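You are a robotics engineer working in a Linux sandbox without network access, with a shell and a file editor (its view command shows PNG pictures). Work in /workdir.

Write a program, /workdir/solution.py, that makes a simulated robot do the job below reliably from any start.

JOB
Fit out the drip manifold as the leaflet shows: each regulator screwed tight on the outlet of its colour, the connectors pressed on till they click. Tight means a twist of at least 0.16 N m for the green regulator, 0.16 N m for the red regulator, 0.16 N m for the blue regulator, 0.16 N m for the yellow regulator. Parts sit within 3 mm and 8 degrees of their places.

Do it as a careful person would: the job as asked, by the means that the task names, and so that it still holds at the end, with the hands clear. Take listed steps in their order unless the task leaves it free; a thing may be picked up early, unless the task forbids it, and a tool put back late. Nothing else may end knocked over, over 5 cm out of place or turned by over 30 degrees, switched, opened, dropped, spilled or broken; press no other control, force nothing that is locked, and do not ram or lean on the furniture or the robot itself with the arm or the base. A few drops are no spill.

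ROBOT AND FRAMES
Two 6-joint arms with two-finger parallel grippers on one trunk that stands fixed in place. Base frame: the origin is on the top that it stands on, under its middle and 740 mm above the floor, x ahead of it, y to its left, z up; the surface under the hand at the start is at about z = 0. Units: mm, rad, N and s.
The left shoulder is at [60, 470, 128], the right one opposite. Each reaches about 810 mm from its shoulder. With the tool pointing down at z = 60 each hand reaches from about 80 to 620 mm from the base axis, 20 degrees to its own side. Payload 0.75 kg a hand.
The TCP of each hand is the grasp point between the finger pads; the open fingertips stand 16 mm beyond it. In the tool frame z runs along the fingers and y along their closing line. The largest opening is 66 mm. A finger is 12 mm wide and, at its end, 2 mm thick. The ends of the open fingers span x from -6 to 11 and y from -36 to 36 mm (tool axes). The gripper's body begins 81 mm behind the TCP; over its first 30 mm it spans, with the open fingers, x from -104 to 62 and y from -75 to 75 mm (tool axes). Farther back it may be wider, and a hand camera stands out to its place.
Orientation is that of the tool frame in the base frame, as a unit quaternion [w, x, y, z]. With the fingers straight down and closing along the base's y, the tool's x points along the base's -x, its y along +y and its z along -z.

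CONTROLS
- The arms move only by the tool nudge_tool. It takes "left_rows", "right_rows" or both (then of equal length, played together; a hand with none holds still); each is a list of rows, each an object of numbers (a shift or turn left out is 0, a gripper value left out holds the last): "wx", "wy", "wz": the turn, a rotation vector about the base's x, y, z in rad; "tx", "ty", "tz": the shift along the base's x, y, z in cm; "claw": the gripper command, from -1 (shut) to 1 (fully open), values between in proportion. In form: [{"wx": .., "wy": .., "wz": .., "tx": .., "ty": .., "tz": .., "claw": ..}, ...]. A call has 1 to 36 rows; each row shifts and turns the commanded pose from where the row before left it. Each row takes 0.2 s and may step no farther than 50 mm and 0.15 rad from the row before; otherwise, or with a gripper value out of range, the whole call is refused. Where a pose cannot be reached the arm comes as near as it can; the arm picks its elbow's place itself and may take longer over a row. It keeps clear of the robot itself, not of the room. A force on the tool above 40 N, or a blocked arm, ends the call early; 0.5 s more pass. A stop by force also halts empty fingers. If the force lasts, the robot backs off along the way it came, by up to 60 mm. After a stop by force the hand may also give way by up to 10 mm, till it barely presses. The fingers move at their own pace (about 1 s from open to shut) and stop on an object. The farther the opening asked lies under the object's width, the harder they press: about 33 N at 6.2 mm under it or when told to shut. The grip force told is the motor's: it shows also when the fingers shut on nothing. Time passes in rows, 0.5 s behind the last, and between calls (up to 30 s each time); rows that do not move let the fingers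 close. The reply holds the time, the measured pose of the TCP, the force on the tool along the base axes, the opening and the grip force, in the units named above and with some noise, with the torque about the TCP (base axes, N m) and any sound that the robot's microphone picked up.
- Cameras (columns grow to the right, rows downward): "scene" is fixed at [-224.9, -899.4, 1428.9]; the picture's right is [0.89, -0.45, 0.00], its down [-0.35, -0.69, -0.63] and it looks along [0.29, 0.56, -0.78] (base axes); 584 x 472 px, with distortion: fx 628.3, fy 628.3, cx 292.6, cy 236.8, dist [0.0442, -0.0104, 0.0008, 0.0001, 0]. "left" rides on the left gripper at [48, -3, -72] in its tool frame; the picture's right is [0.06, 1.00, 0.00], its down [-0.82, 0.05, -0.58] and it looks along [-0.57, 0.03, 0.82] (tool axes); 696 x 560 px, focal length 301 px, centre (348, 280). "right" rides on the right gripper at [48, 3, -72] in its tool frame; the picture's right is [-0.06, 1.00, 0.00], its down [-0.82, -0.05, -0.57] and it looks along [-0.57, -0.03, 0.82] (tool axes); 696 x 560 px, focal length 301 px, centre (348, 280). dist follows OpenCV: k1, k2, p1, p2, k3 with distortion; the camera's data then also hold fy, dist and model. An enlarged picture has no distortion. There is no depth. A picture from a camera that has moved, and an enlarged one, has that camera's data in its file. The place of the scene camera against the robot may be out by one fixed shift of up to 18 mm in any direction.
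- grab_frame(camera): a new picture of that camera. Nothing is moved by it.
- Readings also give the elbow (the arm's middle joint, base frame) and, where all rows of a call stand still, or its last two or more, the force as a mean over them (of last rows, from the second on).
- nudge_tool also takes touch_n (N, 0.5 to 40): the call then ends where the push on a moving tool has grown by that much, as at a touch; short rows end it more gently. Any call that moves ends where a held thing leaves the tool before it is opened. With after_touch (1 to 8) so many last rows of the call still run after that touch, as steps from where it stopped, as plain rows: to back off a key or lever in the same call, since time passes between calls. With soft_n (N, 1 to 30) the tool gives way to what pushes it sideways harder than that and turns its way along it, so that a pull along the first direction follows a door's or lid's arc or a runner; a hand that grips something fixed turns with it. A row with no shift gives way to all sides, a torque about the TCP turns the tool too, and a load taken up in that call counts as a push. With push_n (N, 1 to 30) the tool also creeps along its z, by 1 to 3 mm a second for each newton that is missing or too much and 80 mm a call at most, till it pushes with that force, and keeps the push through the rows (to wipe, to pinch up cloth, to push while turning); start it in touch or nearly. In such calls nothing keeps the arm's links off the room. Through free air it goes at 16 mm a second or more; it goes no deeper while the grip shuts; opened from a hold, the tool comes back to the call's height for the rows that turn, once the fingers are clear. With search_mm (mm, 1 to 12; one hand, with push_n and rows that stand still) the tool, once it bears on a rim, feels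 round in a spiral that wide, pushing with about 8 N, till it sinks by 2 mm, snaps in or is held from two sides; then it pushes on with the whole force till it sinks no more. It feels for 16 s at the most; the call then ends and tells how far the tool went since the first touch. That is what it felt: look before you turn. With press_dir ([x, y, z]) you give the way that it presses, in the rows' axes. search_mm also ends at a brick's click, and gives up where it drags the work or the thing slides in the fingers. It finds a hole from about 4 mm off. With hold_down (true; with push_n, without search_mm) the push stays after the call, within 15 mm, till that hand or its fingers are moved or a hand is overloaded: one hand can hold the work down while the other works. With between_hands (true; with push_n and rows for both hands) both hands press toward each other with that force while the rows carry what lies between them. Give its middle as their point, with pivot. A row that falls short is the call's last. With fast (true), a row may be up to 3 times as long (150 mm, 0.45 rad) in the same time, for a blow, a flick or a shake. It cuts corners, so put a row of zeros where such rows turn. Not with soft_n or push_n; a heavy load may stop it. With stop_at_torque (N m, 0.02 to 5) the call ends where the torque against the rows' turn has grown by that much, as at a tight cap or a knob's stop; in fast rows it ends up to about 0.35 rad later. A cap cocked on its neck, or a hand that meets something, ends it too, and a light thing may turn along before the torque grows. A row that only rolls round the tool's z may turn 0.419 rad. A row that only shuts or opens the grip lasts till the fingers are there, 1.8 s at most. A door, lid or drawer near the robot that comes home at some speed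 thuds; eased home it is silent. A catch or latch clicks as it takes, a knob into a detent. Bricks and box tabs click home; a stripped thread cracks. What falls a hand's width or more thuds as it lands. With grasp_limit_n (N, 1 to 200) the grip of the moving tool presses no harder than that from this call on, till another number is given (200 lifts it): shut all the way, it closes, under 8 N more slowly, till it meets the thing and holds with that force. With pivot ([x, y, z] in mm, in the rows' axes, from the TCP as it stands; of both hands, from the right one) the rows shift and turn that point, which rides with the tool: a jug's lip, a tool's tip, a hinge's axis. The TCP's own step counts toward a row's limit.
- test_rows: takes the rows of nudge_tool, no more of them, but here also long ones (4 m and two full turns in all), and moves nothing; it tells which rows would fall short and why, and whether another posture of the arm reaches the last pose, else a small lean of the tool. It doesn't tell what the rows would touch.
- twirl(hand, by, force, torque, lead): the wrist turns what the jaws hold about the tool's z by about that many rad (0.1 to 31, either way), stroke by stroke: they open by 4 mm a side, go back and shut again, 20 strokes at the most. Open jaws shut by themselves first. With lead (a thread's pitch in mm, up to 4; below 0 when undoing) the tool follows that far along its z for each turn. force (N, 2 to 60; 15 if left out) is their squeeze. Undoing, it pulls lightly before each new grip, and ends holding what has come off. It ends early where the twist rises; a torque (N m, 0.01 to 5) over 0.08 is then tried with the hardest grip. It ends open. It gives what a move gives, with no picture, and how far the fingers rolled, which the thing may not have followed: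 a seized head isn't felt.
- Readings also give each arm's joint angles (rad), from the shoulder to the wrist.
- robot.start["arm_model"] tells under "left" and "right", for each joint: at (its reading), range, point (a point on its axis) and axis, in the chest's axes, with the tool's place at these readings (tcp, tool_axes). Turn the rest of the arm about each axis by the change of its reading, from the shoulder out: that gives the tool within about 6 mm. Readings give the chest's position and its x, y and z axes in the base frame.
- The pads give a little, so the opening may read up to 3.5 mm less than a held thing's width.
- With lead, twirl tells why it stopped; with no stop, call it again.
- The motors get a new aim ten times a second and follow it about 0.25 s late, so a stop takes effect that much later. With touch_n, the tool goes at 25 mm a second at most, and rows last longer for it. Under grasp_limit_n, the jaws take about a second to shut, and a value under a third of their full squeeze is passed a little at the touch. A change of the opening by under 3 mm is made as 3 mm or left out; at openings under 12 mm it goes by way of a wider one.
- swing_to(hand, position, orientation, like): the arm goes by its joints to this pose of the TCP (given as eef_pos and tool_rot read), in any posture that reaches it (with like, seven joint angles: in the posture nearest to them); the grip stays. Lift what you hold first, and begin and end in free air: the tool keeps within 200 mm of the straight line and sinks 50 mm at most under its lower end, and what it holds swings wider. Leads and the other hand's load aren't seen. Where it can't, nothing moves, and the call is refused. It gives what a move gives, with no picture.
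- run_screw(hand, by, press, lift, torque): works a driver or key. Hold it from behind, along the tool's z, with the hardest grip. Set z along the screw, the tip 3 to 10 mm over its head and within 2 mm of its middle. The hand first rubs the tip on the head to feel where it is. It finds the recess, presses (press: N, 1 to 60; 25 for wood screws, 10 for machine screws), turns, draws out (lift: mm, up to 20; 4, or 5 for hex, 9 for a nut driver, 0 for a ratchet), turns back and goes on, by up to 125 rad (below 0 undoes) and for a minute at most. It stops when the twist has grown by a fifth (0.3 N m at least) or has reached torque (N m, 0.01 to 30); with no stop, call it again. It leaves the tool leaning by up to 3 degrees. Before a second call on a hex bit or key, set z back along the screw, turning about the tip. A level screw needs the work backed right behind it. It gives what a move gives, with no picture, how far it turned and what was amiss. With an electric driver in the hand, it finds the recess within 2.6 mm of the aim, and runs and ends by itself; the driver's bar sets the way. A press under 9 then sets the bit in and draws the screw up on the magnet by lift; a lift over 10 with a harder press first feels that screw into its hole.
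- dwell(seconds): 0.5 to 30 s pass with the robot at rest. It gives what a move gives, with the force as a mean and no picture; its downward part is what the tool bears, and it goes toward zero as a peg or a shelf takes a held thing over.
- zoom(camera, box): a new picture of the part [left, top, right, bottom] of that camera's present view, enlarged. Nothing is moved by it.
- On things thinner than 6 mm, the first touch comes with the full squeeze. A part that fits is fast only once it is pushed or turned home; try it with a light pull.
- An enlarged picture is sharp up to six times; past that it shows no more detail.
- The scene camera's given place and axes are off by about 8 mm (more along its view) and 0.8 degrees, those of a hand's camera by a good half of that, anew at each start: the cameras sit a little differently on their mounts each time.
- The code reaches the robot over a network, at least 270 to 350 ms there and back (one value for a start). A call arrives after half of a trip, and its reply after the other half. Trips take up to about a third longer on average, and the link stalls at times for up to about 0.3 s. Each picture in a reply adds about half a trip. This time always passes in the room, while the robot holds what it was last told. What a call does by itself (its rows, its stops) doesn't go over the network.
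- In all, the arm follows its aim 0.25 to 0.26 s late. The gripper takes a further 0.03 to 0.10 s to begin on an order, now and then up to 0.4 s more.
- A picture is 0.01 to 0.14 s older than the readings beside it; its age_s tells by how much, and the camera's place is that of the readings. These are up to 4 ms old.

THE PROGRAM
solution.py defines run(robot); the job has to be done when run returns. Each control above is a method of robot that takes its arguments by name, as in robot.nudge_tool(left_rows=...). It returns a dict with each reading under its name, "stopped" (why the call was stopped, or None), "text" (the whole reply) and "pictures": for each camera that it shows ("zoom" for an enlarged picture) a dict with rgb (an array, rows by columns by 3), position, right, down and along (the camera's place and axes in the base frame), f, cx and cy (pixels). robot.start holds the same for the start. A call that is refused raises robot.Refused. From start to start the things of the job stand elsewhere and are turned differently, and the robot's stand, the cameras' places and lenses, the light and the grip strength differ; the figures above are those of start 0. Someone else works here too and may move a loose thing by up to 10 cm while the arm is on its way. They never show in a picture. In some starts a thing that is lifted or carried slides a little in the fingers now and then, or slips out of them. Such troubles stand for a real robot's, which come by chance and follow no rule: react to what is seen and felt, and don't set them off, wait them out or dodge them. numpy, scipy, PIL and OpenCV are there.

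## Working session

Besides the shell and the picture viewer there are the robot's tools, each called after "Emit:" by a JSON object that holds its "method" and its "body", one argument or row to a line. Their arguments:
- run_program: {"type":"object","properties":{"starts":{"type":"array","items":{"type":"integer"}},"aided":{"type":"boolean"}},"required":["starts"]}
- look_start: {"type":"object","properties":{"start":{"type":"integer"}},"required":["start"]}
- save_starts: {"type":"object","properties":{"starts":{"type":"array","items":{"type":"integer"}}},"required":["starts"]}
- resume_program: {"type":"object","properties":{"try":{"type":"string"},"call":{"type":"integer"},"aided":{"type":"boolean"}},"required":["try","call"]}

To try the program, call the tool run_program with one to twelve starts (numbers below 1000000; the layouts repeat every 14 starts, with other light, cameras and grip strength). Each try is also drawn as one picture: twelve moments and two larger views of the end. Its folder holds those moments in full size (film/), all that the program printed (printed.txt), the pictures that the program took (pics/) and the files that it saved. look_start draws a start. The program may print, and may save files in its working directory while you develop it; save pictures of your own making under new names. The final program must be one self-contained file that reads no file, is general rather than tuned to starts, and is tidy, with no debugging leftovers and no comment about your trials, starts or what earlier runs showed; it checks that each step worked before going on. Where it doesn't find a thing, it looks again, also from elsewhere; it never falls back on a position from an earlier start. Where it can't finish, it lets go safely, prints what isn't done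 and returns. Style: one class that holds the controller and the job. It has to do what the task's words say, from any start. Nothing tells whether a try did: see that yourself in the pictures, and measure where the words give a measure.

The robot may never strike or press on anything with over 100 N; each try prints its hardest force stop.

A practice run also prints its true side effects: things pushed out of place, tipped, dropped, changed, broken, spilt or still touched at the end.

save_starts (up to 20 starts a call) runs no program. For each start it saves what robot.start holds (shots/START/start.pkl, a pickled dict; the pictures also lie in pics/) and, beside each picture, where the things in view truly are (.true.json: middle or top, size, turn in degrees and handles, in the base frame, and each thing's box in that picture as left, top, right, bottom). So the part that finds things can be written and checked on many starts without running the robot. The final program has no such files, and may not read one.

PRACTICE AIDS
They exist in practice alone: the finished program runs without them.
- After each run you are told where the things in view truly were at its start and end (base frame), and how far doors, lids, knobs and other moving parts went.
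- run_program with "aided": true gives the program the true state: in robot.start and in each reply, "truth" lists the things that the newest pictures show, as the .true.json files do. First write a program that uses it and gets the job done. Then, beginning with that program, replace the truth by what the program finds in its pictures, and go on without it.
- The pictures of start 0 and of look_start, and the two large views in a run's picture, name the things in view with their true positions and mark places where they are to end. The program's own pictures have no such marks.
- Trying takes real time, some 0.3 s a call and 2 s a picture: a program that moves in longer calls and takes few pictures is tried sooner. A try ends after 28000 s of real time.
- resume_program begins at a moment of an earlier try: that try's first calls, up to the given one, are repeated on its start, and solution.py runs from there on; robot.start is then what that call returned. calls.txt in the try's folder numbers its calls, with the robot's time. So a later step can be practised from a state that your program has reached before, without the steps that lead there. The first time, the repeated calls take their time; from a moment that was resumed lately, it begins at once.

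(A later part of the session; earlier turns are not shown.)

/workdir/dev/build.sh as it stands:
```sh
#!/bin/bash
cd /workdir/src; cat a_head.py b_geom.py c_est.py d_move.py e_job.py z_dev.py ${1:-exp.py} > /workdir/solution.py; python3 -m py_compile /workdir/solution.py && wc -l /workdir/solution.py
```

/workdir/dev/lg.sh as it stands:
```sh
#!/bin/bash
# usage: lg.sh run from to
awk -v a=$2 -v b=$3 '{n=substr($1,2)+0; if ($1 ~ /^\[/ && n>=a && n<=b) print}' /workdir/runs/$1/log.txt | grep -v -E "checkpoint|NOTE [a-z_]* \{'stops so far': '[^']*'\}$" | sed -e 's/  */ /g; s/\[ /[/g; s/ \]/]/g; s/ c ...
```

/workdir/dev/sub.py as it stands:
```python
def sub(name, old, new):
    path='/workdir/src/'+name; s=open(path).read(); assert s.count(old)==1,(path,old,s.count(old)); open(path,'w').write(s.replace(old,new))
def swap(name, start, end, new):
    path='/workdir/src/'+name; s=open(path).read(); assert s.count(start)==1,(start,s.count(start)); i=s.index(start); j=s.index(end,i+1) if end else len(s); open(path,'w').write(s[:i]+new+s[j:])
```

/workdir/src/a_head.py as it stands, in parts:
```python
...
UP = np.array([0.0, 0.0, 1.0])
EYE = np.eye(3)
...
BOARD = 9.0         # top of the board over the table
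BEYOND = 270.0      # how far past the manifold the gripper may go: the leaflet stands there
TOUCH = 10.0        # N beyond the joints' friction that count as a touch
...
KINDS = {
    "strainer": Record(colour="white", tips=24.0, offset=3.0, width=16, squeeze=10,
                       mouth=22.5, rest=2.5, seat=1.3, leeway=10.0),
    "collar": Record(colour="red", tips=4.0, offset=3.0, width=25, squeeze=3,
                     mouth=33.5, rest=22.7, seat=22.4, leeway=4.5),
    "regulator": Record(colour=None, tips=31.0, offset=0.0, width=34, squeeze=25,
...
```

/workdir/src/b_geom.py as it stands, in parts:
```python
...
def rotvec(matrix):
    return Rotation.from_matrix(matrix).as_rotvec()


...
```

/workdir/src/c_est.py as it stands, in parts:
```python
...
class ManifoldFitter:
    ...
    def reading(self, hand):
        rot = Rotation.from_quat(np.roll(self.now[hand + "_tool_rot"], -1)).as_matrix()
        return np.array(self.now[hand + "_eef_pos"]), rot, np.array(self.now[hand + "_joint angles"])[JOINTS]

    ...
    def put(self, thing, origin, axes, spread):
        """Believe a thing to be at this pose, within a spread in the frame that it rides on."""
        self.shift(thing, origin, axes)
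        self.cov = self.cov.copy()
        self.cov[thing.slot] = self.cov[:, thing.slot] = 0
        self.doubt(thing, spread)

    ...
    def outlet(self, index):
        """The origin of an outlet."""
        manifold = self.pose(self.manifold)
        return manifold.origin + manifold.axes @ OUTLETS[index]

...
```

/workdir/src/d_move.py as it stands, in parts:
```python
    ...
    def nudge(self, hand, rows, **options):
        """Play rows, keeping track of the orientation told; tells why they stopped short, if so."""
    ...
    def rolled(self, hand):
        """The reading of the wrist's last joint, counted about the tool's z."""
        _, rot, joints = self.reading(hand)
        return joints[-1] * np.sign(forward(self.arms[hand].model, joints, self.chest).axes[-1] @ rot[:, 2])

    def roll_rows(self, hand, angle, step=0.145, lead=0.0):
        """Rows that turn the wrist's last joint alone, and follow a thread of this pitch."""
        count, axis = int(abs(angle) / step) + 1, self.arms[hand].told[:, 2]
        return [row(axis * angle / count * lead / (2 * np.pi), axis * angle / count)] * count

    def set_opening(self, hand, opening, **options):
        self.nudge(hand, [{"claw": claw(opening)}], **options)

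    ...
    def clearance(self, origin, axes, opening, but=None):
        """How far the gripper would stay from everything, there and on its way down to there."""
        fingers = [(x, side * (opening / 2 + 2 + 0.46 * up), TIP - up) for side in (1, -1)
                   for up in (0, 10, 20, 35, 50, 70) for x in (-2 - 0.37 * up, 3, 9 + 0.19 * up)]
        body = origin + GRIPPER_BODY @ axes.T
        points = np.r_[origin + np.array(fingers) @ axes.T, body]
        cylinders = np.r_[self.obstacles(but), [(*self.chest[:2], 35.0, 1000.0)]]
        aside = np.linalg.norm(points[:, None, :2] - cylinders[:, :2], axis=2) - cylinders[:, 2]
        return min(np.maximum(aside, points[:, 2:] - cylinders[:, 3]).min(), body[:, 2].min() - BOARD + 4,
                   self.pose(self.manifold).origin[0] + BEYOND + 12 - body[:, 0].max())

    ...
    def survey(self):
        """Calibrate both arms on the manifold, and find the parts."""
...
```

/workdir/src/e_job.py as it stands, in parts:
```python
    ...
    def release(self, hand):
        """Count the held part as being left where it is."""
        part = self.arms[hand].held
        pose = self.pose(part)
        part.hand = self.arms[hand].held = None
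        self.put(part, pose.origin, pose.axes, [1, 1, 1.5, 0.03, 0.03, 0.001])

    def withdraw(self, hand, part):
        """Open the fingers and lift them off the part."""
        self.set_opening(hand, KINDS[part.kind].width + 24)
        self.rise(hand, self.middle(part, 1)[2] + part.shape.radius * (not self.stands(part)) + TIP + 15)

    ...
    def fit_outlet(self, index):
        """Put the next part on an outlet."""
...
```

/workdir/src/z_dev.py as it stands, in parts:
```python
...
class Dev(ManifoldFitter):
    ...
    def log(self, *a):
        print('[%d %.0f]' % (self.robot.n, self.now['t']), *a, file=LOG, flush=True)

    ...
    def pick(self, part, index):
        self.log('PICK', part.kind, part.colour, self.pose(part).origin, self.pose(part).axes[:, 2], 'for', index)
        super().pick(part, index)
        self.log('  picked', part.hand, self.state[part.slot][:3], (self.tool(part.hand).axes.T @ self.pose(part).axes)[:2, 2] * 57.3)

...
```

```bash
cd /workdir; cat > /tmp/e3.py <<'EOF'
from sub import *
sub('a_head.py',"BEYOND = 270.0      # how far past the manifold the gripper may go: the leaflet stands there","BEYOND = 295.0      # how far past the manifold the leaflet may stand")
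sub('d_move.py','BEYOND + 12 -','BEYOND -')
EOF
PYTHONPATH=dev python3 /tmp/e3.py
cat > src/exp.py <<'EOF'


def run(robot):
    start = int(os.getcwd().split('start')[-1])
    f = Dev(robot)
    f.survey()
    outlets = sorted(range(4), key=lambda index: abs(f.outlet(index)[1]))
    index = {11: 3, 12: 0, 13: outlets[0]}[start]
    for kind in KINDS:
        if start == 13 and kind == 'connector':
            reg = [p for p in f.parts if p.outlet == index and p.kind == 'regulator'][0]
            reg.outlet = None; f.put(reg, f.outlet(index) + 9.5 * UP, EYE, [.6, .6, .7, .015, .015, .001])
            f.pick(reg, index); hand = reg.hand; f.release(hand); f.set_opening(hand, 0, grasp_limit_n=200)
            for k in range(14):
                f.nudge(hand, f.roll_rows(hand, 0.05, 0.02), stop_at_torque=3)
                f.log('strip', f.rolled(hand), rotvec(f.arms[hand].told @ f.reading(hand)[1].T)[2], f.now[hand + '_ft_torque'], f.now.get('heard'))
            f.withdraw(hand, reg)
            break
        f.fit_outlet(index)
    print('fitted', sum(p.outlet is not None for p in f.parts))
EOF
dev/build.sh exp.py
```

```text
1697 /workdir/solution.py
```

Emit:
{"method": "run_program", "body": {
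  "starts": [11,12,13]
}}

```text
start 11: the program ran to its end; ended at 763 s after 463 calls; force stops 1, the hardest at 42 N; side effects: none; picture: runs/012_start11/film.png
truly, at the start (base frame, mm): gauze strainer middle [230.0, 265.0, 25.0], turned -90.0 degrees; sealing collar middle [230.0, -220.0, 15.0], turned -90.0 degrees; gauze strainer middle [300.0, 265.0, 25.0], turned -90.0 degrees; sealing collar middle [300.0, -220.0, 15.0], turned -90.0 degrees; gauze strainer middle [370.0, 265.0, 25.0], turned -90.0 degrees; sealing collar middle [370.0, -220.0, 15.0], turned -90.0 degrees; gauze strainer middle [440.0, 265.0, 25.0], turned -90.0 degrees; sealing collar middle [440.0, -220.0, 15.0], turned -90.0 degrees; green regulator middle [370.0, 340.0, 44.0], turned -90.0 degrees; red regulator middle [230.0, 340.0, 44.0], turned -90.0 degrees; blue regulator middle [440.0, 340.0, 44.0], turned -90.0 degrees; yellow regulator middle [300.0, 340.0, 44.0], turned -90.0 degrees; hose connector middle [230.0, -285.0, 38.0], turned -90.0 degrees; hose connector middle [300.0, -285.0, 38.0], turned -90.0 degrees; hose connector middle [370.0, -285.0, 38.0], turned -90.0 degrees; hose connector middle [440.0, -285.0, 38.0], turned -90.0 degrees
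truly, at the end (base frame, mm): gauze strainer middle [230.0, 265.0, 25.0], turned -90.0 degrees; sealing collar middle [230.0, -220.0, 15.0], turned -90.0 degrees; gauze strainer middle [370.0, 265.0, 25.0], turned -90.0 degrees; sealing collar middle [370.0, -220.0, 15.0], turned -90.0 degrees; gauze strainer middle [440.0, 265.0, 25.0], turned -90.0 degrees; sealing collar middle [440.0, -220.0, 15.0], turned -90.0 degrees; green regulator middle [370.0, 340.0, 44.0], turned -90.0 degrees; red regulator middle [230.0, 340.0, 44.0], turned -90.0 degrees; blue regulator middle [440.0, 340.0, 44.0], turned -90.0 degrees; yellow regulator middle [280.0, -99.0, 113.0], turned 94.0 degrees; hose connector middle [230.0, -285.0, 38.0], turned -90.0 degrees; hose connector middle [280.0, -99.0, 157.0], turned -90.0 degrees; hose connector middle [370.0, -285.0, 38.0], turned -90.0 degrees; drip manifold middle [273.0, 21.0, 50.0], turned -90.0 degrees; manifold board middle [340.0, 50.0, 5.0], turned -90.0 degrees
fitted 4

start 12: the program ran to its end; ended at 683 s after 414 calls; force stops 0; side effects: none; picture: runs/012_start12/film.png
truly, at the start (base frame, mm): gauze strainer middle [230.0, 215.0, 25.0], turned -90.0 degrees; sealing collar middle [230.0, -270.0, 15.0], turned -90.0 degrees; gauze strainer middle [300.0, 215.0, 25.0], turned -90.0 degrees; sealing collar middle [300.0, -270.0, 15.0], turned -90.0 degrees; gauze strainer middle [370.0, 215.0, 25.0], turned -90.0 degrees; sealing collar middle [370.0, -270.0, 15.0], turned -90.0 degrees; gauze strainer middle [440.0, 215.0, 25.0], turned -90.0 degrees; sealing collar middle [440.0, -270.0, 15.0], turned -90.0 degrees; green regulator middle [370.0, 290.0, 44.0], turned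 -90.0 degrees; red regulator middle [230.0, 290.0, 44.0], turned -90.0 degrees; blue regulator middle [440.0, 290.0, 44.0], turned -90.0 degrees; yellow regulator middle [300.0, 290.0, 44.0], turned -90.0 degrees; hose connector middle [230.0, -335.0, 38.0], turned -90.0 degrees; hose connector middle [300.0, -335.0, 38.0], turned -90.0 degrees; hose connector middle [370.0, -335.0, 38.0], turned -90.0 degrees; hose connector middle [440.0, -335.0, 38.0], turned -90.0 degrees
truly, at the end (base frame, mm): gauze strainer middle [230.0, 215.0, 25.0], turned -90.0 degrees; sealing collar middle [230.0, -270.0, 15.0], turned -90.0 degrees; gauze strainer middle [370.0, 215.0, 25.0], turned -90.0 degrees; gauze strainer middle [440.0, 215.0, 25.0], turned -90.0 degrees; sealing collar middle [440.0, -270.0, 15.0], turned -90.0 degrees; green regulator middle [280.0, 90.0, 113.0], turned 81.0 degrees; red regulator middle [230.0, 290.0, 44.0], turned -90.0 degrees; blue regulator middle [440.0, 290.0, 44.0], turned -90.0 degrees; yellow regulator middle [300.0, 290.0, 44.0], turned -90.0 degrees; hose connector middle [230.0, -335.0, 38.0], turned -90.0 degrees; hose connector middle [280.0, 90.0, 157.0], turned -90.0 degrees; hose connector middle [370.0, -335.0, 38.0], turned -90.0 degrees; hose connector middle [440.0, -335.0, 38.0], turned -90.0 degrees; drip manifold middle [273.0, -30.0, 50.0], turned -90.0 degrees; manifold board middle [340.0, 0.0, 5.0], turned -90.0 degrees; jar of marmalade middle [610.0, -500.0, 170.0], turned 170.0 degrees
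fitted 4

start 13: the program ran to its end; ended at 377 s after 231 calls; force stops 0; side effects: none; picture: runs/012_start13/film.png
truly, at the start (base frame, mm): gauze strainer middle [230.0, 265.0, 25.0], turned -90.0 degrees; sealing collar middle [230.0, -220.0, 15.0], turned -90.0 degrees; gauze strainer middle [300.0, 265.0, 25.0], turned -90.0 degrees; sealing collar middle [300.0, -220.0, 15.0], turned -90.0 degrees; gauze strainer middle [370.0, 265.0, 25.0], turned -90.0 degrees; sealing collar middle [370.0, -220.0, 15.0], turned -90.0 degrees; gauze strainer middle [440.0, 265.0, 25.0], turned -90.0 degrees; sealing collar middle [440.0, -220.0, 15.0], turned -90.0 degrees; green regulator middle [370.0, 340.0, 44.0], turned -90.0 degrees; red regulator middle [230.0, 340.0, 44.0], turned -90.0 degrees; blue regulator middle [440.0, 340.0, 44.0], turned -90.0 degrees; yellow regulator middle [300.0, 340.0, 44.0], turned -90.0 degrees; hose connector middle [230.0, -285.0, 38.0], turned -90.0 degrees; hose connector middle [300.0, -285.0, 38.0], turned -90.0 degrees; hose connector middle [370.0, -285.0, 38.0], turned -90.0 degrees; hose connector middle [440.0, -285.0, 38.0], turned -90.0 degrees
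truly, at the end (base frame, mm): gauze strainer middle [230.0, 265.0, 25.0], turned -90.0 degrees; sealing collar middle [230.0, -220.0, 15.0], turned -90.0 degrees; gauze strainer middle [370.0, 265.0, 25.0], turned -90.0 degrees; sealing collar middle [370.0, -220.0, 15.0], turned -90.0 degrees; gauze strainer middle [440.0, 265.0, 25.0], turned -90.0 degrees; sealing collar middle [440.0, -220.0, 15.0], turned -90.0 degrees; green regulator middle [370.0, 340.0, 44.0], turned -90.0 degrees; red regulator middle [230.0, 340.0, 44.0], turned -90.0 degrees; blue regulator middle [280.0, -21.0, 113.0], turned 85.0 degrees; yellow regulator middle [300.0, 340.0, 44.0], turned -90.0 degrees; hose connector middle [230.0, -285.0, 38.0], turned -90.0 degrees; hose connector middle [300.0, -285.0, 38.0], turned -90.0 degrees; hose connector middle [370.0, -285.0, 38.0], turned -90.0 degrees; hose connector middle [440.0, -285.0, 38.0], turned -90.0 degrees; drip manifold middle [272.0, 19.0, 50.0], turned -90.0 degrees; manifold board middle [340.0, 50.0, 5.0], turned -90.0 degrees
fitted 2
```

```bash
cd /workdir; for r in 012_start11 012_start12 012_start13; do echo == $r; grep -E "MISHAP|RESULT|PICK|MOUNT|SET DOWN|SEARCH|searched|stroke|nudge|strip|NOTE|lowered" runs/$r/log.txt | sed -e 's/  */ /g; s/\[ /[/g; s/ \]/]/g' | cut -c1-200; done > /tmp/o.txt; wc /tmp/o.txt; awk '/== 012_start13/{p=1} p' /tmp/o.txt
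```

```text
  181  2658 15053 /tmp/o.txt
== 012_start13
[56 67] PICK strainer white [293.73 265.12 8.99] [-0. -0. 1.] for 2
[67 85] MOUNT left 2 [266.85 -18.67 69.]
[77 100] lowered -0.030180211351535036 [-0.33 -0.02 -2.47]
[80 103] RESULT strainer 2 [1.39 0.15 2.9] 0.84 True
[80 103] PICK collar red [281.68 -218.57 9.] [0. -0. 1.] for 2
[94 125] MOUNT right 2 [266.46 -17.92 69.]
[107 144] lowered -0.9751712439825972 [0.08 0.68 -21.72]
[110 147] RESULT collar 2 [0.27 0.37 0.68] 0.92 True
[110 147] PICK regulator blue [434.61 337.48 8.84] [-0. 0. 1.] for 2
[124 168] MOUNT left 2 [266.4 -18.11 69.]
[145 195] lowered 1.0977893016666087 [0.13 -0.03 -16.1]
[146 197] NOTE {} stopped in row 4 (left hand): the force on the tool changed by as much as was asked; the c
[146 197] nudge l {'touch_n': 3} roll -1.13>-1.13 moved [0.01 -0.01 -0.15] tilt [-0.17 -0.52] F [-0.8, 1.4, -1.8] T 0.07 gap 32.8
[148 201] nudge l {} roll -1.13>-2.20 moved [1.43 0.83 3.32] tilt [0.51 0.31] F [-3.8, 6.0, -1.2] T 0.0 gap 47.5
[149 201] stroke [0.74 6.28 0.74] 0.82 miss [-0.13 -2.6 -0.46] [0.52 0.4]
[153 213] nudge l {'stop_at_torque': 0.1} roll -2.20>1.80 moved [1.85 1.11 -1.87] tilt [-1.91 1.32] F [-1.1, 2.9, 0.5] T 0.04 gap 32.8
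[155 221] nudge l {} roll 1.80>-2.20 moved [-0.09 0.37 -4.21] tilt [-0.35 0.58] F [-2.0, 5.3, -3.0] T -0.02 gap 47.9
[156 221] stroke [0.64 5.07 0.61] 0.85 miss [-1.19 -0.7 5.] [-0.34 0.61]
[160 234] nudge l {'stop_at_torque': 0.1} roll -2.20>1.79 moved [3.41 1.66 2.58] tilt [-1.39 0.7] F [2.1, -2.1, -5.0] T 0.05 gap 32.8
[162 242] nudge l {} roll 1.79>-2.19 moved [-1.06 0.68 -4.22] tilt [0.16 -0.28] F [-1.6, 2.3, -3.9] T -0.01 gap 47.9
[163 242] stroke [0.5 3.97 0.48] 0.85 miss [1.84 0.49 -2.99] [0.15 -0.3]
[169 257] nudge l {'stop_at_torque': 0.1} roll -2.19>1.81 moved [0.11 -0.68 -1.24] tilt [-2.34 1.45] F [-5.3, 8.2, -0.5] T 0.05 gap 32.8
[171 265] nudge l {} roll 1.81>-2.19 moved [2.64 1.23 -5.93] tilt [-0.67 1.21] F [2.7, -5.6, 0.6] T -0.01 gap 47.9
[172 265] stroke [0.42 2.81 0.44] 0.85 miss [-2.85 -2.26 9.17] [-0.7 1.17]
[178 280] nudge l {'stop_at_torque': 0.1} roll -2.19>1.80 moved [1.1 -0.49 4.34] tilt [-1.36 -0.03] F [0.9, -3.1, -6.5] T 0.06 gap 32.8
[180 288] nudge l {} roll 1.81>-2.19 moved [-1.35 1.92 -3.16] tilt [0.09 -0.5] F [-1.6, 2.4, -1.6] T -0.04 gap 47.9
[181 288] stroke [0.78 2.01 0.82] 0.83 miss [-1.28 -2.52 -4.62] [0.11 -0.53]
[186 302] nudge l {'stop_at_torque': 0.1} roll -2.20>1.80 moved [0.81 0.13 -1.23] tilt [-1.8 1.51] F [-3.2, 7.0, -0.2] T 0.04 gap 32.8
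[188 310] nudge l {} roll 1.81>-2.19 moved [0.43 0.55 -7.84] tilt [-0.68 1.12] F [1.8, -2.2, 0.4] T 0.03 gap 47.9
[189 310] stroke [0.76 1.01 1.57] 0.68 miss [0.83 -1.62 11.63] [-0.68 1.23]
[194 322] NOTE {} stopped in row 18 (left hand): the torque grew by the amount asked; the commanded pose is 
[194 322] nudge l {'stop_at_torque': 0.1} roll -2.20>0.15 moved [-0.28 1.44 2.] tilt [-1.46 -0.89] F [0.1, 0.2, 1.6] T -0.11 gap 32.8
[196 326] NOTE {} stopped in row 6 (left hand): the torque grew by the amount asked; the commanded pose is n
[196 326] nudge l {'stop_at_torque': 0.22} roll 0.13>0.24 moved [0.1 0.02 -0.1] tilt [-1.41 -0.92] F [0.4, -2.3, 1.8] T -0.06 gap 32.4
[201 331] RESULT regulator 2 [0.52 0.93 1.01] 0.82 True
[201 331] PICK regulator blue [266.44 -18.3 78.5] [0. 0. 1.] for 2
[216 354] nudge r {'stop_at_torque': 3} roll 1.04>1.06 moved [-0.01 0. -0.] tilt [-0.46 0.11] F [2.7, 3.8, -1.2] T 0.32 gap 32.4
[216 354] strip 1.059 -0.0325681451232278 [-0.13, 0.09, 0.32] None
[217 356] nudge r {'stop_at_torque': 3} roll 1.06>1.10 moved [0. 0.1 -0.] tilt [-0.44 0.16] F [0.8, 0.9, -0.9] T 0.38 gap 32.4
[217 356] strip 1.1 -0.04253003750290913 [0.14, 0.04, 0.38] None
[218 357] nudge r {'stop_at_torque': 3} roll 1.10>1.15 moved [-0.01 0.11 -0.] tilt [-0.42 0.11] F [0.9, 0.5, -0.7] T 0.44 gap 32.0
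[218 357] strip 1.145 -0.046494537412530935 [0.23, 0.16, 0.44] None
[219 359] nudge r {'stop_at_torque': 3} roll 1.15>1.20 moved [-0.86 0.41 -0.1] tilt [-0.28 0.06] F [3.1, 4.2, -0.9] T 0.38 gap 32.4
[219 359] strip 1.199 -0.044388493570490635 [-0.11, 0.09, 0.38] None
[220 360] nudge r {'stop_at_torque': 3} roll 1.20>1.24 moved [-0.37 0.13 0.08] tilt [-0.36 0.12] F [0.1, -0.7, -7.5] T 0.39 gap 32.0
[220 360] strip 1.244 -0.050327383309183814 [0.16, 0.0, 0.39] None
[221 362] nudge r {'stop_at_torque': 3} roll 1.24>1.29 moved [-0.51 0.42 0.12] tilt [-0.36 -0.05] F [1.1, 3.3, 0.3] T 0.48 gap 32.0
[221 362] strip 1.29 -0.05817043236312605 [-0.15, 0.13, 0.48] None
[222 363] nudge r {'stop_at_torque': 3} roll 1.29>1.33 moved [-0.4 0.11 0.] tilt [-0.33 0.] F [2.0, 3.5, -0.3] T 0.55 gap 32.0
[222 363] strip 1.332 -0.0679102781967842 [-0.13, 0.1, 0.55] None
[223 365] nudge r {'stop_at_torque': 3} roll 1.33>1.38 moved [-0.48 0.01 -0.08] tilt [-0.2 -0.06] F [-0.3, -0.8, -5.6] T 0.54 gap 32.0
[223 365] strip 1.381 -0.06949160957186762 [0.11, 0.1, 0.54] None
[224 366] nudge r {'stop_at_torque': 3} roll 1.38>1.46 moved [-0.66 0.63 0.01] tilt [-0.18 -0.07] F [1.1, 2.6, -0.9] T 0.27 gap 32.0
[224 366] strip 1.461 -0.04058034236357184 [-0.22, 0.1, 0.27] None
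[225 368] nudge r {'stop_at_torque': 3} roll 1.46>1.49 moved [-0.3 0.2 0.03] tilt [-0.18 -0.15] F [-1.0, -1.4, -7.1] T 0.48 gap 31.7
[225 368] strip 1.487 -0.06625210824581106 [0.25, 0.01, 0.48] None
[226 369] nudge r {'stop_at_torque': 3} roll 1.49>1.56 moved [-0.77 1.02 0.07] tilt [-0.29 -0.15] F [-1.7, -1.9, -7.1] T 0.33 gap 31.3
[226 369] strip 1.56 -0.04689339487335949 [0.25, -0.04, 0.33] None
[227 371] nudge r {'stop_at_torque': 3} roll 1.56>1.60 moved [-0.51 0.44 -0.03] tilt [-0.3 -0.21] F [-0.5, 0.4, -7.5] T 0.37 gap 31.3
[227 371] strip 1.604 -0.05131490743817324 [0.03, 0.13, 0.37] None
[228 372] nudge r {'stop_at_torque': 3} roll 1.60>1.67 moved [-0.87 0.52 0.2] tilt [-0.3 -0.24] F [0.2, 5.6, -4.5] T 0.25 gap 31.0
[228 372] strip 1.669 -0.039215047473051316 [-0.15, 0.14, 0.25] None
[229 374] nudge r {'stop_at_torque': 3} roll 1.67>1.69 moved [-0.11 0.12 0.04] tilt [-0.17 -0.25] F [1.4, 4.1, -2.1] T 0.56 gap 31.0
[229 374] strip 1.686 -0.07456804827908001 [-0.1, 0.15, 0.56] None
```

```bash
awk '/== 012_start12/{p=1} /== 012_start13/{p=0} p' /tmp/o.txt | cut -c1-170
```

```text
== 012_start12
[48 59] SEARCH strainer white [0. 0. 0.]
[86 123] searched True [426.94 218.72 9.01] [0. 0. 1.]
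[86 123] SEARCH regulator blue [0. 0. 0.]
[135 201] searched False [0. 0. 0.] [0. 0. 1.]
[135 201] PICK strainer white [287. 219.43 9.01] [0. -0. 1.] for 0
[148 222] MOUNT left 0 [266.43 94.33 69.]
[162 242] lowered -0.5576514172234752 [-0.19 0.23 -1.94]
[165 246] RESULT strainer 0 [0.36 0.4 0.73] 0.76 True
[165 246] SEARCH regulator blue [0. 0. 0.]
[215 325] searched False [0. 0. 0.] [0. 0. 1.]
[215 325] PICK collar red [285.05 -265.83 9.] [0. 0. 1.] for 0
[226 344] SET DOWN right slant 0.01
[242 368] PICK collar red [128.19 59.93 0.25] [0. -0. 1.] for 0
[256 391] MOUNT left 0 [266.42 94.46 69.]
[268 410] lowered -0.4338458395436291 [0.29 -1.13 -22.27]
[272 414] RESULT collar 0 [0.86 0.11 0.9] 0.84 True
[272 414] PICK regulator green [357.64 295.16 8.43] [0. -0. 1.] for 0
[285 434] MOUNT left 0 [266.68 94.88 69.]
[300 455] lowered 0.524065574505336 [0.12 0.01 -15.52]
[301 457] NOTE {} stopped in row 3 (left hand): the force on the tool changed by as much as was asked; the c
[301 457] nudge l {'touch_n': 3} roll -1.08>-1.08 moved [0. 0.01 0.01] tilt [1.29 -0.05] F [0.8, -0.1, -5.3] T 0.03 gap 32.8
[303 461] nudge l {} roll -1.08>-2.20 moved [1.12 -0.21 -0.31] tilt [0.69 0.97] F [-2.8, 4.5, -1.4] T -0.03 gap 47.6
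[304 461] stroke [0.37 6.29 0.53] 0.77 miss [-0.89 -3.38 -0.33] [0.95 1.15]
[308 474] nudge l {'stop_at_torque': 0.1} roll -2.18>1.81 moved [1.2 1.91 -0.82] tilt [-0.27 -0.07] F [-2.5, 1.1, 0.5] T 0.05 gap 32.8
[310 481] nudge l {} roll 1.82>-2.20 moved [0.61 -1.8 0.24] tilt [0.03 -0.55] F [0.7, -0.3, 0.9] T 0.0 gap 47.8
[311 481] stroke [0.52 5.43 0.49] 0.75 miss [-2. 1.86 -1.06] [0.05 -0.61]
[315 493] nudge l {'stop_at_torque': 0.1} roll -2.20>1.78 moved [-0.8 -0.19 -0.91] tilt [0.15 0.16] F [1.3, -0.8, -0.7] T 0.01 gap 32.8
[317 501] nudge l {} roll 1.79>-2.19 moved [-1.7 0.32 0.69] tilt [-0.35 0.64] F [-0.9, 1.6, -0.6] T 0.03 gap 47.8
[318 501] stroke [0.48 4.3 0.44] 0.85 miss [3.05 -1.46 -0.65] [-0.37 0.63]
[322 513] nudge l {'stop_at_torque': 0.1} roll -2.19>1.81 moved [0.52 0.72 -0.99] tilt [-0.04 -0.1] F [1.0, -0.4, 0.5] T 0.01 gap 32.8
[324 520] nudge l {} roll 1.81>-2.19 moved [0.82 -0.59 0.42] tilt [0.1 -0.29] F [1.1, -1.8, 0.5] T 0.01 gap 47.8
[325 520] stroke [0.47 3.04 0.43] 0.85 miss [-2.28 -0.26 -1.59] [0.12 -0.26]
[328 534] nudge l {'stop_at_torque': 0.1} roll -2.20>1.79 moved [-0.49 -0.4 -1.] tilt [0.06 0.17] F [0.7, -0.8, -0.1] T 0.02 gap 33.1
[330 542] nudge l {} roll 1.80>-2.20 moved [-1.09 0.1 0.79] tilt [-0.14 0.12] F [-0.4, 0.5, -0.4] T -0.03 gap 48.1
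[331 542] stroke [0.52 1.94 0.5] 0.83 miss [0.83 -0.68 -2.72] [-0.16 0.11]
[333 552] nudge l {'stop_at_torque': 0.1} roll -2.20>1.78 moved [-0.11 0.1 -1.1] tilt [0.04 0.04] F [2.9, -4.1, 0.0] T 0.02 gap 33.1
[335 560] nudge l {} roll 1.78>-2.19 moved [-1.1 -0.21 0.99] tilt [-0.12 0.27] F [-0.4, 1.1, -0.6] T 0.02 gap 48.1
[336 560] stroke [0.77 0.83 0.75] 0.80 miss [0.37 -1.16 -3.85] [-0.14 0.25]
[339 569] NOTE {} stopped in row 19 (left hand): the torque grew by the amount asked; the commanded pose is 
[339 569] nudge l {'stop_at_torque': 0.1} roll -2.19>0.19 moved [0.4 2.09 -0.63] tilt [0. 0.25] F [-1.0, 1.5, -0.6] T -0.1 gap 33.1
[341 574] NOTE {} stopped in row 7 (left hand): the torque grew by the amount asked; the commanded pose is n
[341 574] nudge l {'stop_at_torque': 0.22} roll 0.19>0.34 moved [0.2 0.02 0.01] tilt [-0.06 0.26] F [-1.4, 0.9, 0.2] T -0.09 gap 32.5
[346 579] RESULT regulator 0 [0.59 0.33 0.65] 0.76 True
[346 579] PICK connector dark [284.77 -330.46 9.03] [-0. 0. 1.] for 0
[360 602] SET DOWN right slant 0.01
[375 624] PICK connector dark [128.86 0.46 0.38] [0. -0. 1.] for 0
[394 652] MOUNT left 0 [266.86 95.17 69.]
[410 676] lowered 1.9149626387878698 [-0.14 0.11 -63.91]
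[411 679] NOTE {'heard': 'snap'} 
[411 679] nudge l {'push_n': 26, 'press_dir': [-0.0, -0.0, -1.0]} roll -1.07>-1.07 moved [0.19 -0.05 -4.27] tilt [0.93 -0.77] F [-4.3, 7.2, 27.6] T 0.02 gap 25.5
[414 682] RESULT connector 0 [0.31 0.76 1.23] 0.87 True
```

```bash
cd /workdir; awk '/== 012_start11/{p=1} /== 012_start12/{p=0} p' /tmp/o.txt | grep -v -E "nudge . \{\}|stroke" | cut -c1-170; dev/lg.sh 012_start12 1 135 | grep -E "patch|confirm|fit" | cut -c1-150 | head -90
```

```text
== 012_start11
[49 59] SEARCH regulator blue [0. 0. 0.]
[98 136] searched False [0. 0. 0.] [0. 0. 1.]
[98 136] PICK strainer white [286.34 267.32 9.02] [0. 0. 1.] for 3
[115 162] SET DOWN left slant 0.01
[119 170] MISHAP the strainer has tipped in the fingers
[121 176] SET DOWN left slant 0.45
[135 194] MISHAP the strainer isn't where it was
[138 202] SEARCH strainer white [125.77 -0.13 0.]
[142 207] searched True [118.99 -13.79 8.86] [0.59 0.79 -0.14]
[142 207] SEARCH regulator blue [0. 0. 0.]
[190 281] searched False [0. 0. 0.] [0. 0. 1.]
[190 281] PICK strainer white [118.97 -13.78 9.22] [0.59 0.79 -0.15] for 3
[203 301] SET DOWN right slant 1.72
[216 320] PICK strainer white [125.8 -196.96 8.1] [0. -1. -0.01] for 3
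[235 355] SET DOWN right slant 0.96
[249 380] NOTE {} stopped in row 3 (right hand): the force on the tool passed its limit at 42 N (the reading
[249 380] MISHAP stopped in row 3 (right hand): the force on the tool passed its limit at 42 N (the readings are from after the stop)
[251 386] SET DOWN right slant 0.93
[254 390] MISHAP the strainer has tipped in the fingers
[256 397] SET DOWN right slant 1.14
[267 413] PICK strainer white [127.55 -0.68 -0.48] [-0. 0. 1.] for 3
[280 435] MOUNT right 3 [264.72 -100.05 69.]
[295 456] lowered -0.5118161066621312 [-0.66 0.64 -1.99]
[298 459] RESULT strainer 3 [0.62 -0.2 0.85] 0.89 True
[298 459] PICK collar red [284.5 -220.48 8.99] [0. -0. 1.] for 3
[310 478] MOUNT right 3 [264.87 -100.11 69.]
[323 497] lowered -1.0576956417549859 [-0.52 0.79 -21.64]
[326 500] RESULT collar 3 [0.87 0.3 0.72] 0.93 True
[326 500] PICK regulator yellow [286.65 339.92 8.97] [-0. 0. 1.] for 3
[341 523] SET DOWN left slant 0.01
[356 545] PICK regulator yellow [129. -1.11 0.44] [0. 0. 1.] for 3
[370 569] MOUNT right 3 [265.19 -100.16 69.]
[386 591] lowered 1.0056542581538466 [-0.27 0.08 -16.01]
[387 592] NOTE {} stopped in row 3 (right hand): the force on the tool changed by as much as was asked; the 
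[387 592] nudge r {'touch_n': 3} roll 1.09>1.09 moved [-0.02 0.11 0.01] tilt [0.33 -0.11] F [-0.7, -1.3, -3.3] T 0.0 gap 32.6
[394 612] nudge r {'stop_at_torque': 0.1} roll -2.20>1.79 moved [-2.11 0.2 -1.08] tilt [-0.31 0.84] F [2.1, 6.2, 0.1] T 0.03 gap 33.0
[400 631] nudge r {'stop_at_torque': 0.1} roll -2.17>1.82 moved [0.4 -0.29 -1.34] tilt [0.49 0.63] F [-3.0, -4.7, -0.2] T 0.06 gap 33.0
[405 648] nudge r {'stop_at_torque': 0.1} roll -2.19>1.80 moved [-0.72 -0.07 -1.46] tilt [0.45 0.88] F [-0.5, 0.3, 3.4] T 0.05 gap 33.0
[413 672] nudge r {'stop_at_torque': 0.1} roll -2.20>1.80 moved [1. -0.37 -1.06] tilt [0.09 0.26] F [-1.7, -2.4, 1.9] T 0.02 gap 32.8
[419 691] nudge r {'stop_at_torque': 0.1} roll -2.19>1.80 moved [-0.99 0.14 -1.57] tilt [0.2 0.59] F [0.1, -1.3, 5.6] T 0.02 gap 32.8
[424 706] NOTE {} stopped in row 17 (right hand): the torque grew by the amount asked; the commanded pose is
[424 706] nudge r {'stop_at_torque': 0.1} roll -2.19>-0.08 moved [0.35 1.22 -0.78] tilt [-0.52 0.63] F [-0.5, -1.2, 0.3] T -0.11 gap 33.0
[426 710] NOTE {} stopped in row 6 (right hand): the torque grew by the amount asked; the commanded pose is 
[426 710] nudge r {'stop_at_torque': 0.22} roll -0.08>0.02 moved [0.12 -0.04 -0.07] tilt [-0.38 0.57] F [0.7, -0.7, 0.3] T -0.06 gap 32.1
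[431 716] RESULT regulator 3 [0.23 0.61 0.35] 0.79 True
[431 716] PICK connector dark [284.46 -285.55 9.04] [-0. 0. 1.] for 3
[445 736] MOUNT right 3 [265.43 -99.77 69.]
[459 756] lowered 2.8533694214750156 [-0.15 -0.33 -64.85]
[460 759] NOTE {'heard': 'snap'} 
[460 759] nudge r {'push_n': 26, 'press_dir': [-0.0, -0.0, -1.0]} roll 1.07>1.07 moved [0.31 0.15 -5.5] tilt [0.94 1.95] F [-4.4, -5.2, 27.6] T 0.05 gap 25.7
[463 762] RESULT connector 3 [0.54 0.45 0.22] 0.79 True
[24 33] fit left man0.86 man0.81 man0.88 man0.81 fin0.99
[24 33] fit left man0.84 man0.82 man0.88 man0.84 fin0.99
[24 33] fit right man0.90 man0.88 man0.94 man0.93 fin0.95
[24 33] fit right man0.94 man0.99 man0.92 man0.89 fin0.97
[24 33] fit right man0.99 man0.85 man0.91 man0.93 fin0.98
[26 36] fit right man0.99 man0.94 man0.95 fin0.99
[26 36] patch connector dark [280. 307.] 0.96 1.00 [428.51 -339.29 9.] [-0. -0. 1.] 0.1
[27 36] confirm 0.92
[27 36] patch connector dark [254. 193.] 0.81 1.00 [286.68 -336.36 8.99] [-0. 0. 1.] 0.1
[28 36] confirm 0.78
[28 36] patch connector dark [264. 256.] 0.94 1.00 [353.78 -337.95 8.99] [-0. 0. 1.] 0.1
[29 36] confirm 0.85
[29 36] patch connector dark [237. 113.] 0.75 1.00 [214.57 -335.09 8.99] [-0. 0. 1.] 0.1
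[30 36] confirm 0.74
[30 36] patch regulator red [327. 104.] 0.28 1.00 [215.42 -262.65 9.] [0. 0. 1.] 0.1
[30 36] patch collar red [327. 104.] 0.85 1.00 [216.12 -269.27 9.] [-0. 0. 1.] 0.1
[31 36] confirm 0.93
[31 36] patch regulator red [337. 189.] 0.26 1.00 [277.83 -259.57 9.] [0. 0. 1.] 0.1
[31 36] patch collar red [337. 189.] 0.91 1.00 [286.44 -269.2 9.] [0. -0. 1.] 0.1
[32 36] confirm 0.95
[32 36] patch regulator red [340. 249.] 0.21 1.00 [335.64 -260.03 9.] [0. 0. 1.] 0.1
[32 36] patch collar red [340. 249.] 0.93 1.00 [356.24 -269.23 9.] [0. -0. 1.] 0.1
[33 36] confirm 0.93
[33 36] patch regulator red [344. 300.] 0.22 1.00 [397.76 -259.11 9.] [0. 0. 1.] 0.1
[33 36] patch collar red [344. 300.] 0.95 1.00 [426.25 -268.85 8.99] [0. -0. 1.] 0.1
[34 36] confirm 0.96
[36 46] fit right col0.90 col0.90 col0.97 con0.74 con0.81 con0.82 fin1.00
[36 46] patch strainer white [334. 312.] 0.37 1.00 [521.36 -375.21 -0.] [0. 0. 1.] 3.0
[39 50] fit left man0.84 man0.91 fin1.00
[39 50] patch regulator red [381. 317.] 0.85 1.00 [433.28 292.75 4.2] [-0. 0. 1.] 3.0
[40 50] confirm 0.86
[40 50] patch regulator green [389. 269.] 0.73 1.00 [362.11 293.64 6.21] [-0. -0. 1.] 3.0
[41 50] confirm 0.79
[41 50] patch regulator yellow [393. 200.] 0.54 1.00 [290.95 293.93 9.] [0. 0. 1.] 0.1
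[42 50] confirm 0.71
[42 50] patch strainer white [310. 304.] 0.73 1.00 [454.05 213.39 16.91] [-0.98 0.16 0.07] 0.1
[43 50] confirm 0.26
[43 50] patch strainer white [316. 239.] 0.65 1.00 [359.14 218.75 8.99] [-0. 0. 1.] 0.1
[44 50] confirm 0.69
[44 50] patch strainer white [312. 85.] 0.70 1.00 [217.88 219.94 9.] [0. -0. 1.] 0.1
[45 50] confirm 0.86
[45 50] patch strainer white [312. 180.] 0.73 1.00 [287.76 219.5 8.99] [-0. 0. 1.] 0.1
[46 50] confirm 0.65
[48 59] fit left str0.71 str0.62 reg0.62 reg0.70 reg0.59 fin1.00
[48 59] patch strainer white [259. 189.] 0.51 0.72 [425.87 219.77 9.] [0. -0. 1.] 0.1
[51 65] fit right col1.00 col0.84 col0.88 con1.00 con0.91 man1.00 man0.93 man0.92 fin0.96
[51 65] patch strainer white [360. 238.] 0.39 1.00 [227.43 -105.48 27.] [0. 0. 1.] 4.0
[54 71] fit left str0.58 str0.30 str0.52 reg0.88 reg0.93 man0.77 man0.72 man0.92 man0.86 fin0.97
[54 71] patch strainer white [288. 235.] 0.54 1.00 [242.24 54.53 25.46] [-1. -0.07 0.02] 4.0
[55 71] confirm 0.19
[58 77] fit right col1.00 col0.88 col0.93 con0.93 man1.00 man0.93 man0.93 fin0.97
[58 77] patch strainer white [358. 235.] 0.38 1.00 [227.12 -106.7 27.] [0. 0. 1.] 4.0
[61 83] fit left str0.58 str0.74 str0.70 reg0.84 man0.88 man0.85 man0.90 man0.96 fin0.97
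[61 83] patch strainer white [432. 292.] 0.62 1.00 [447.14 229.89 16.67] [-0.9 -0.41 0.16] 0.1
[62 83] confirm 0.31
[62 83] patch strainer white [281. 105.] 0.75 0.56 [262.52 53.76 22.23] [-1. -0. -0.03] 4.0
[62 83] patch strainer white [287. 184.] 0.65 0.26 [275.92 54.98 21.5] [1. -0.06 -0.] 4.0
[65 90] fit right str0.63 col0.95 col0.98 con0.93 con1.00 con0.85 man0.97 man0.95 man0.92 man0.87 fin0.95
[65 90] patch strainer white [359. 179.] 0.52 0.33 [275.65 -104.45 20.6] [1. -0.04 0.02] 4.0
[68 96] fit left str0.63 str0.65 reg0.81 reg0.83 man0.93 man0.83 man0.79 fin1.00
[68 96] patch strainer white [281. 88.] 0.63 0.56 [303.55 53.31 22.13] [-1. 0.04 0.02] 4.0
[68 96] patch strainer white [65. 70.] 0.43 0.78 [313.02 -99.09 34.7] [-1. 0. -0.06] 4.0
[68 96] patch strainer white [443. 242.] 0.65 0.31 [446.92 232.71 9.12] [-0.84 -0.49 0.23] 3.0
[71 103] fit right col0.97 col1.00 con0.91 con0.89 con0.94 man0.92 man0.88 man0.98 fin0.94
[71 103] patch strainer white [354. 85.] 0.64 0.67 [275.44 -104.89 19.94] [1. -0.02 0.03] 4.0
[74 108] fit left str0.75 reg0.72 reg0.83 reg0.63 man0.91 man0.64 fin1.00
[77 112] fit right col0.95 col0.96 col0.81 col0.88 con0.97 con0.86 con0.94 con0.77 man1.00 man1.00 fin0.94
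[80 116] fit left str0.59 str0.59 reg0.73 reg0.81 reg0.38 man0.91 fin1.00
[80 116] patch strainer white [256. 282.] 0.77 1.00 [446.55 211.37 16.69] [-0.9 0.38 0.24] 0.1
[81 116] confirm 0.31
[83 119] fit right col0.85 col0.96 col0.95 col0.96 con0.90 con0.74 con0.88 con0.83 man0.95 fin0.95
[83 119] patch strainer white [293. 287.] 0.48 1.00 [425.31 -401.32 18.07] [0.95 -0.32 0.01] 3.0
[83 119] patch strainer white [329. 313.] 0.40 1.00 [456.2 -364.87 9.] [0. 0. 1.] 3.0
[85 123] fit left str0.78 reg0.81 reg0.83 fin1.00
[85 123] patch strainer white [474. 159.] 0.58 1.00 [427.03 218.81 9.] [0. -0. 1.] 0.1
[86 123] confirm 0.75
[89 129] fit right col1.00 col0.95 col0.93 con1.00 con0.96 man1.00 man0.93 man0.93 fin0.95
[92 135] fit left str0.67 str0.58 str0.55 str0.58 reg0.91 reg0.83 man0.75 man0.69 man0.86 man0.86 fin0.95
[95 140] fit right col1.00 col0.84 col0.93 con1.00 con0.97 man1.00 man0.93 man0.93 fin0.96
[98 146] fit left str0.56 str0.71 str0.67 str0.39 reg0.81 man0.86 man0.87 man0.89 man0.90 fin0.99
[101 150] fit right str0.64 col0.95 col0.97 con0.92 con1.00 con0.83 man0.98 man0.93 man0.92 man0.89 fin0.95
[104 156] fit left str0.67 str0.64 str0.49 reg0.80 reg0.81 man0.83 man0.81 man0.83 fin0.98
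[107 161] fit right str0.55 col0.97 col0.98 con0.90 con0.94 con0.91 man0.91 man0.85 man0.97 fin0.96
[110 166] fit left str0.69 str0.61 reg0.73 reg0.88 reg0.60 man0.91 man0.65 fin0.99
[113 170] fit right col0.95 col0.96 col0.88 col0.86 con0.98 con0.91 con0.94 con0.78 man1.00 man1.00 fin0.95
[116 174] fit left str0.68 str0.51 str0.56 reg0.69 reg0.84 reg0.35 man0.91 fin0.99
[118 176] fit right col0.93 col0.96 col0.98 col0.96 con0.88 con0.74 con0.89 con0.80 man0.96 fin0.95
[120 179] fit left str0.73 str0.65 reg0.80 reg0.85 fin0.99
[123 184] fit right col1.00 col0.98 con0.90 con0.88 fin0.94
[126 189] fit left str0.60 str0.65 reg0.61 reg0.76 reg0.56 fin1.00
```

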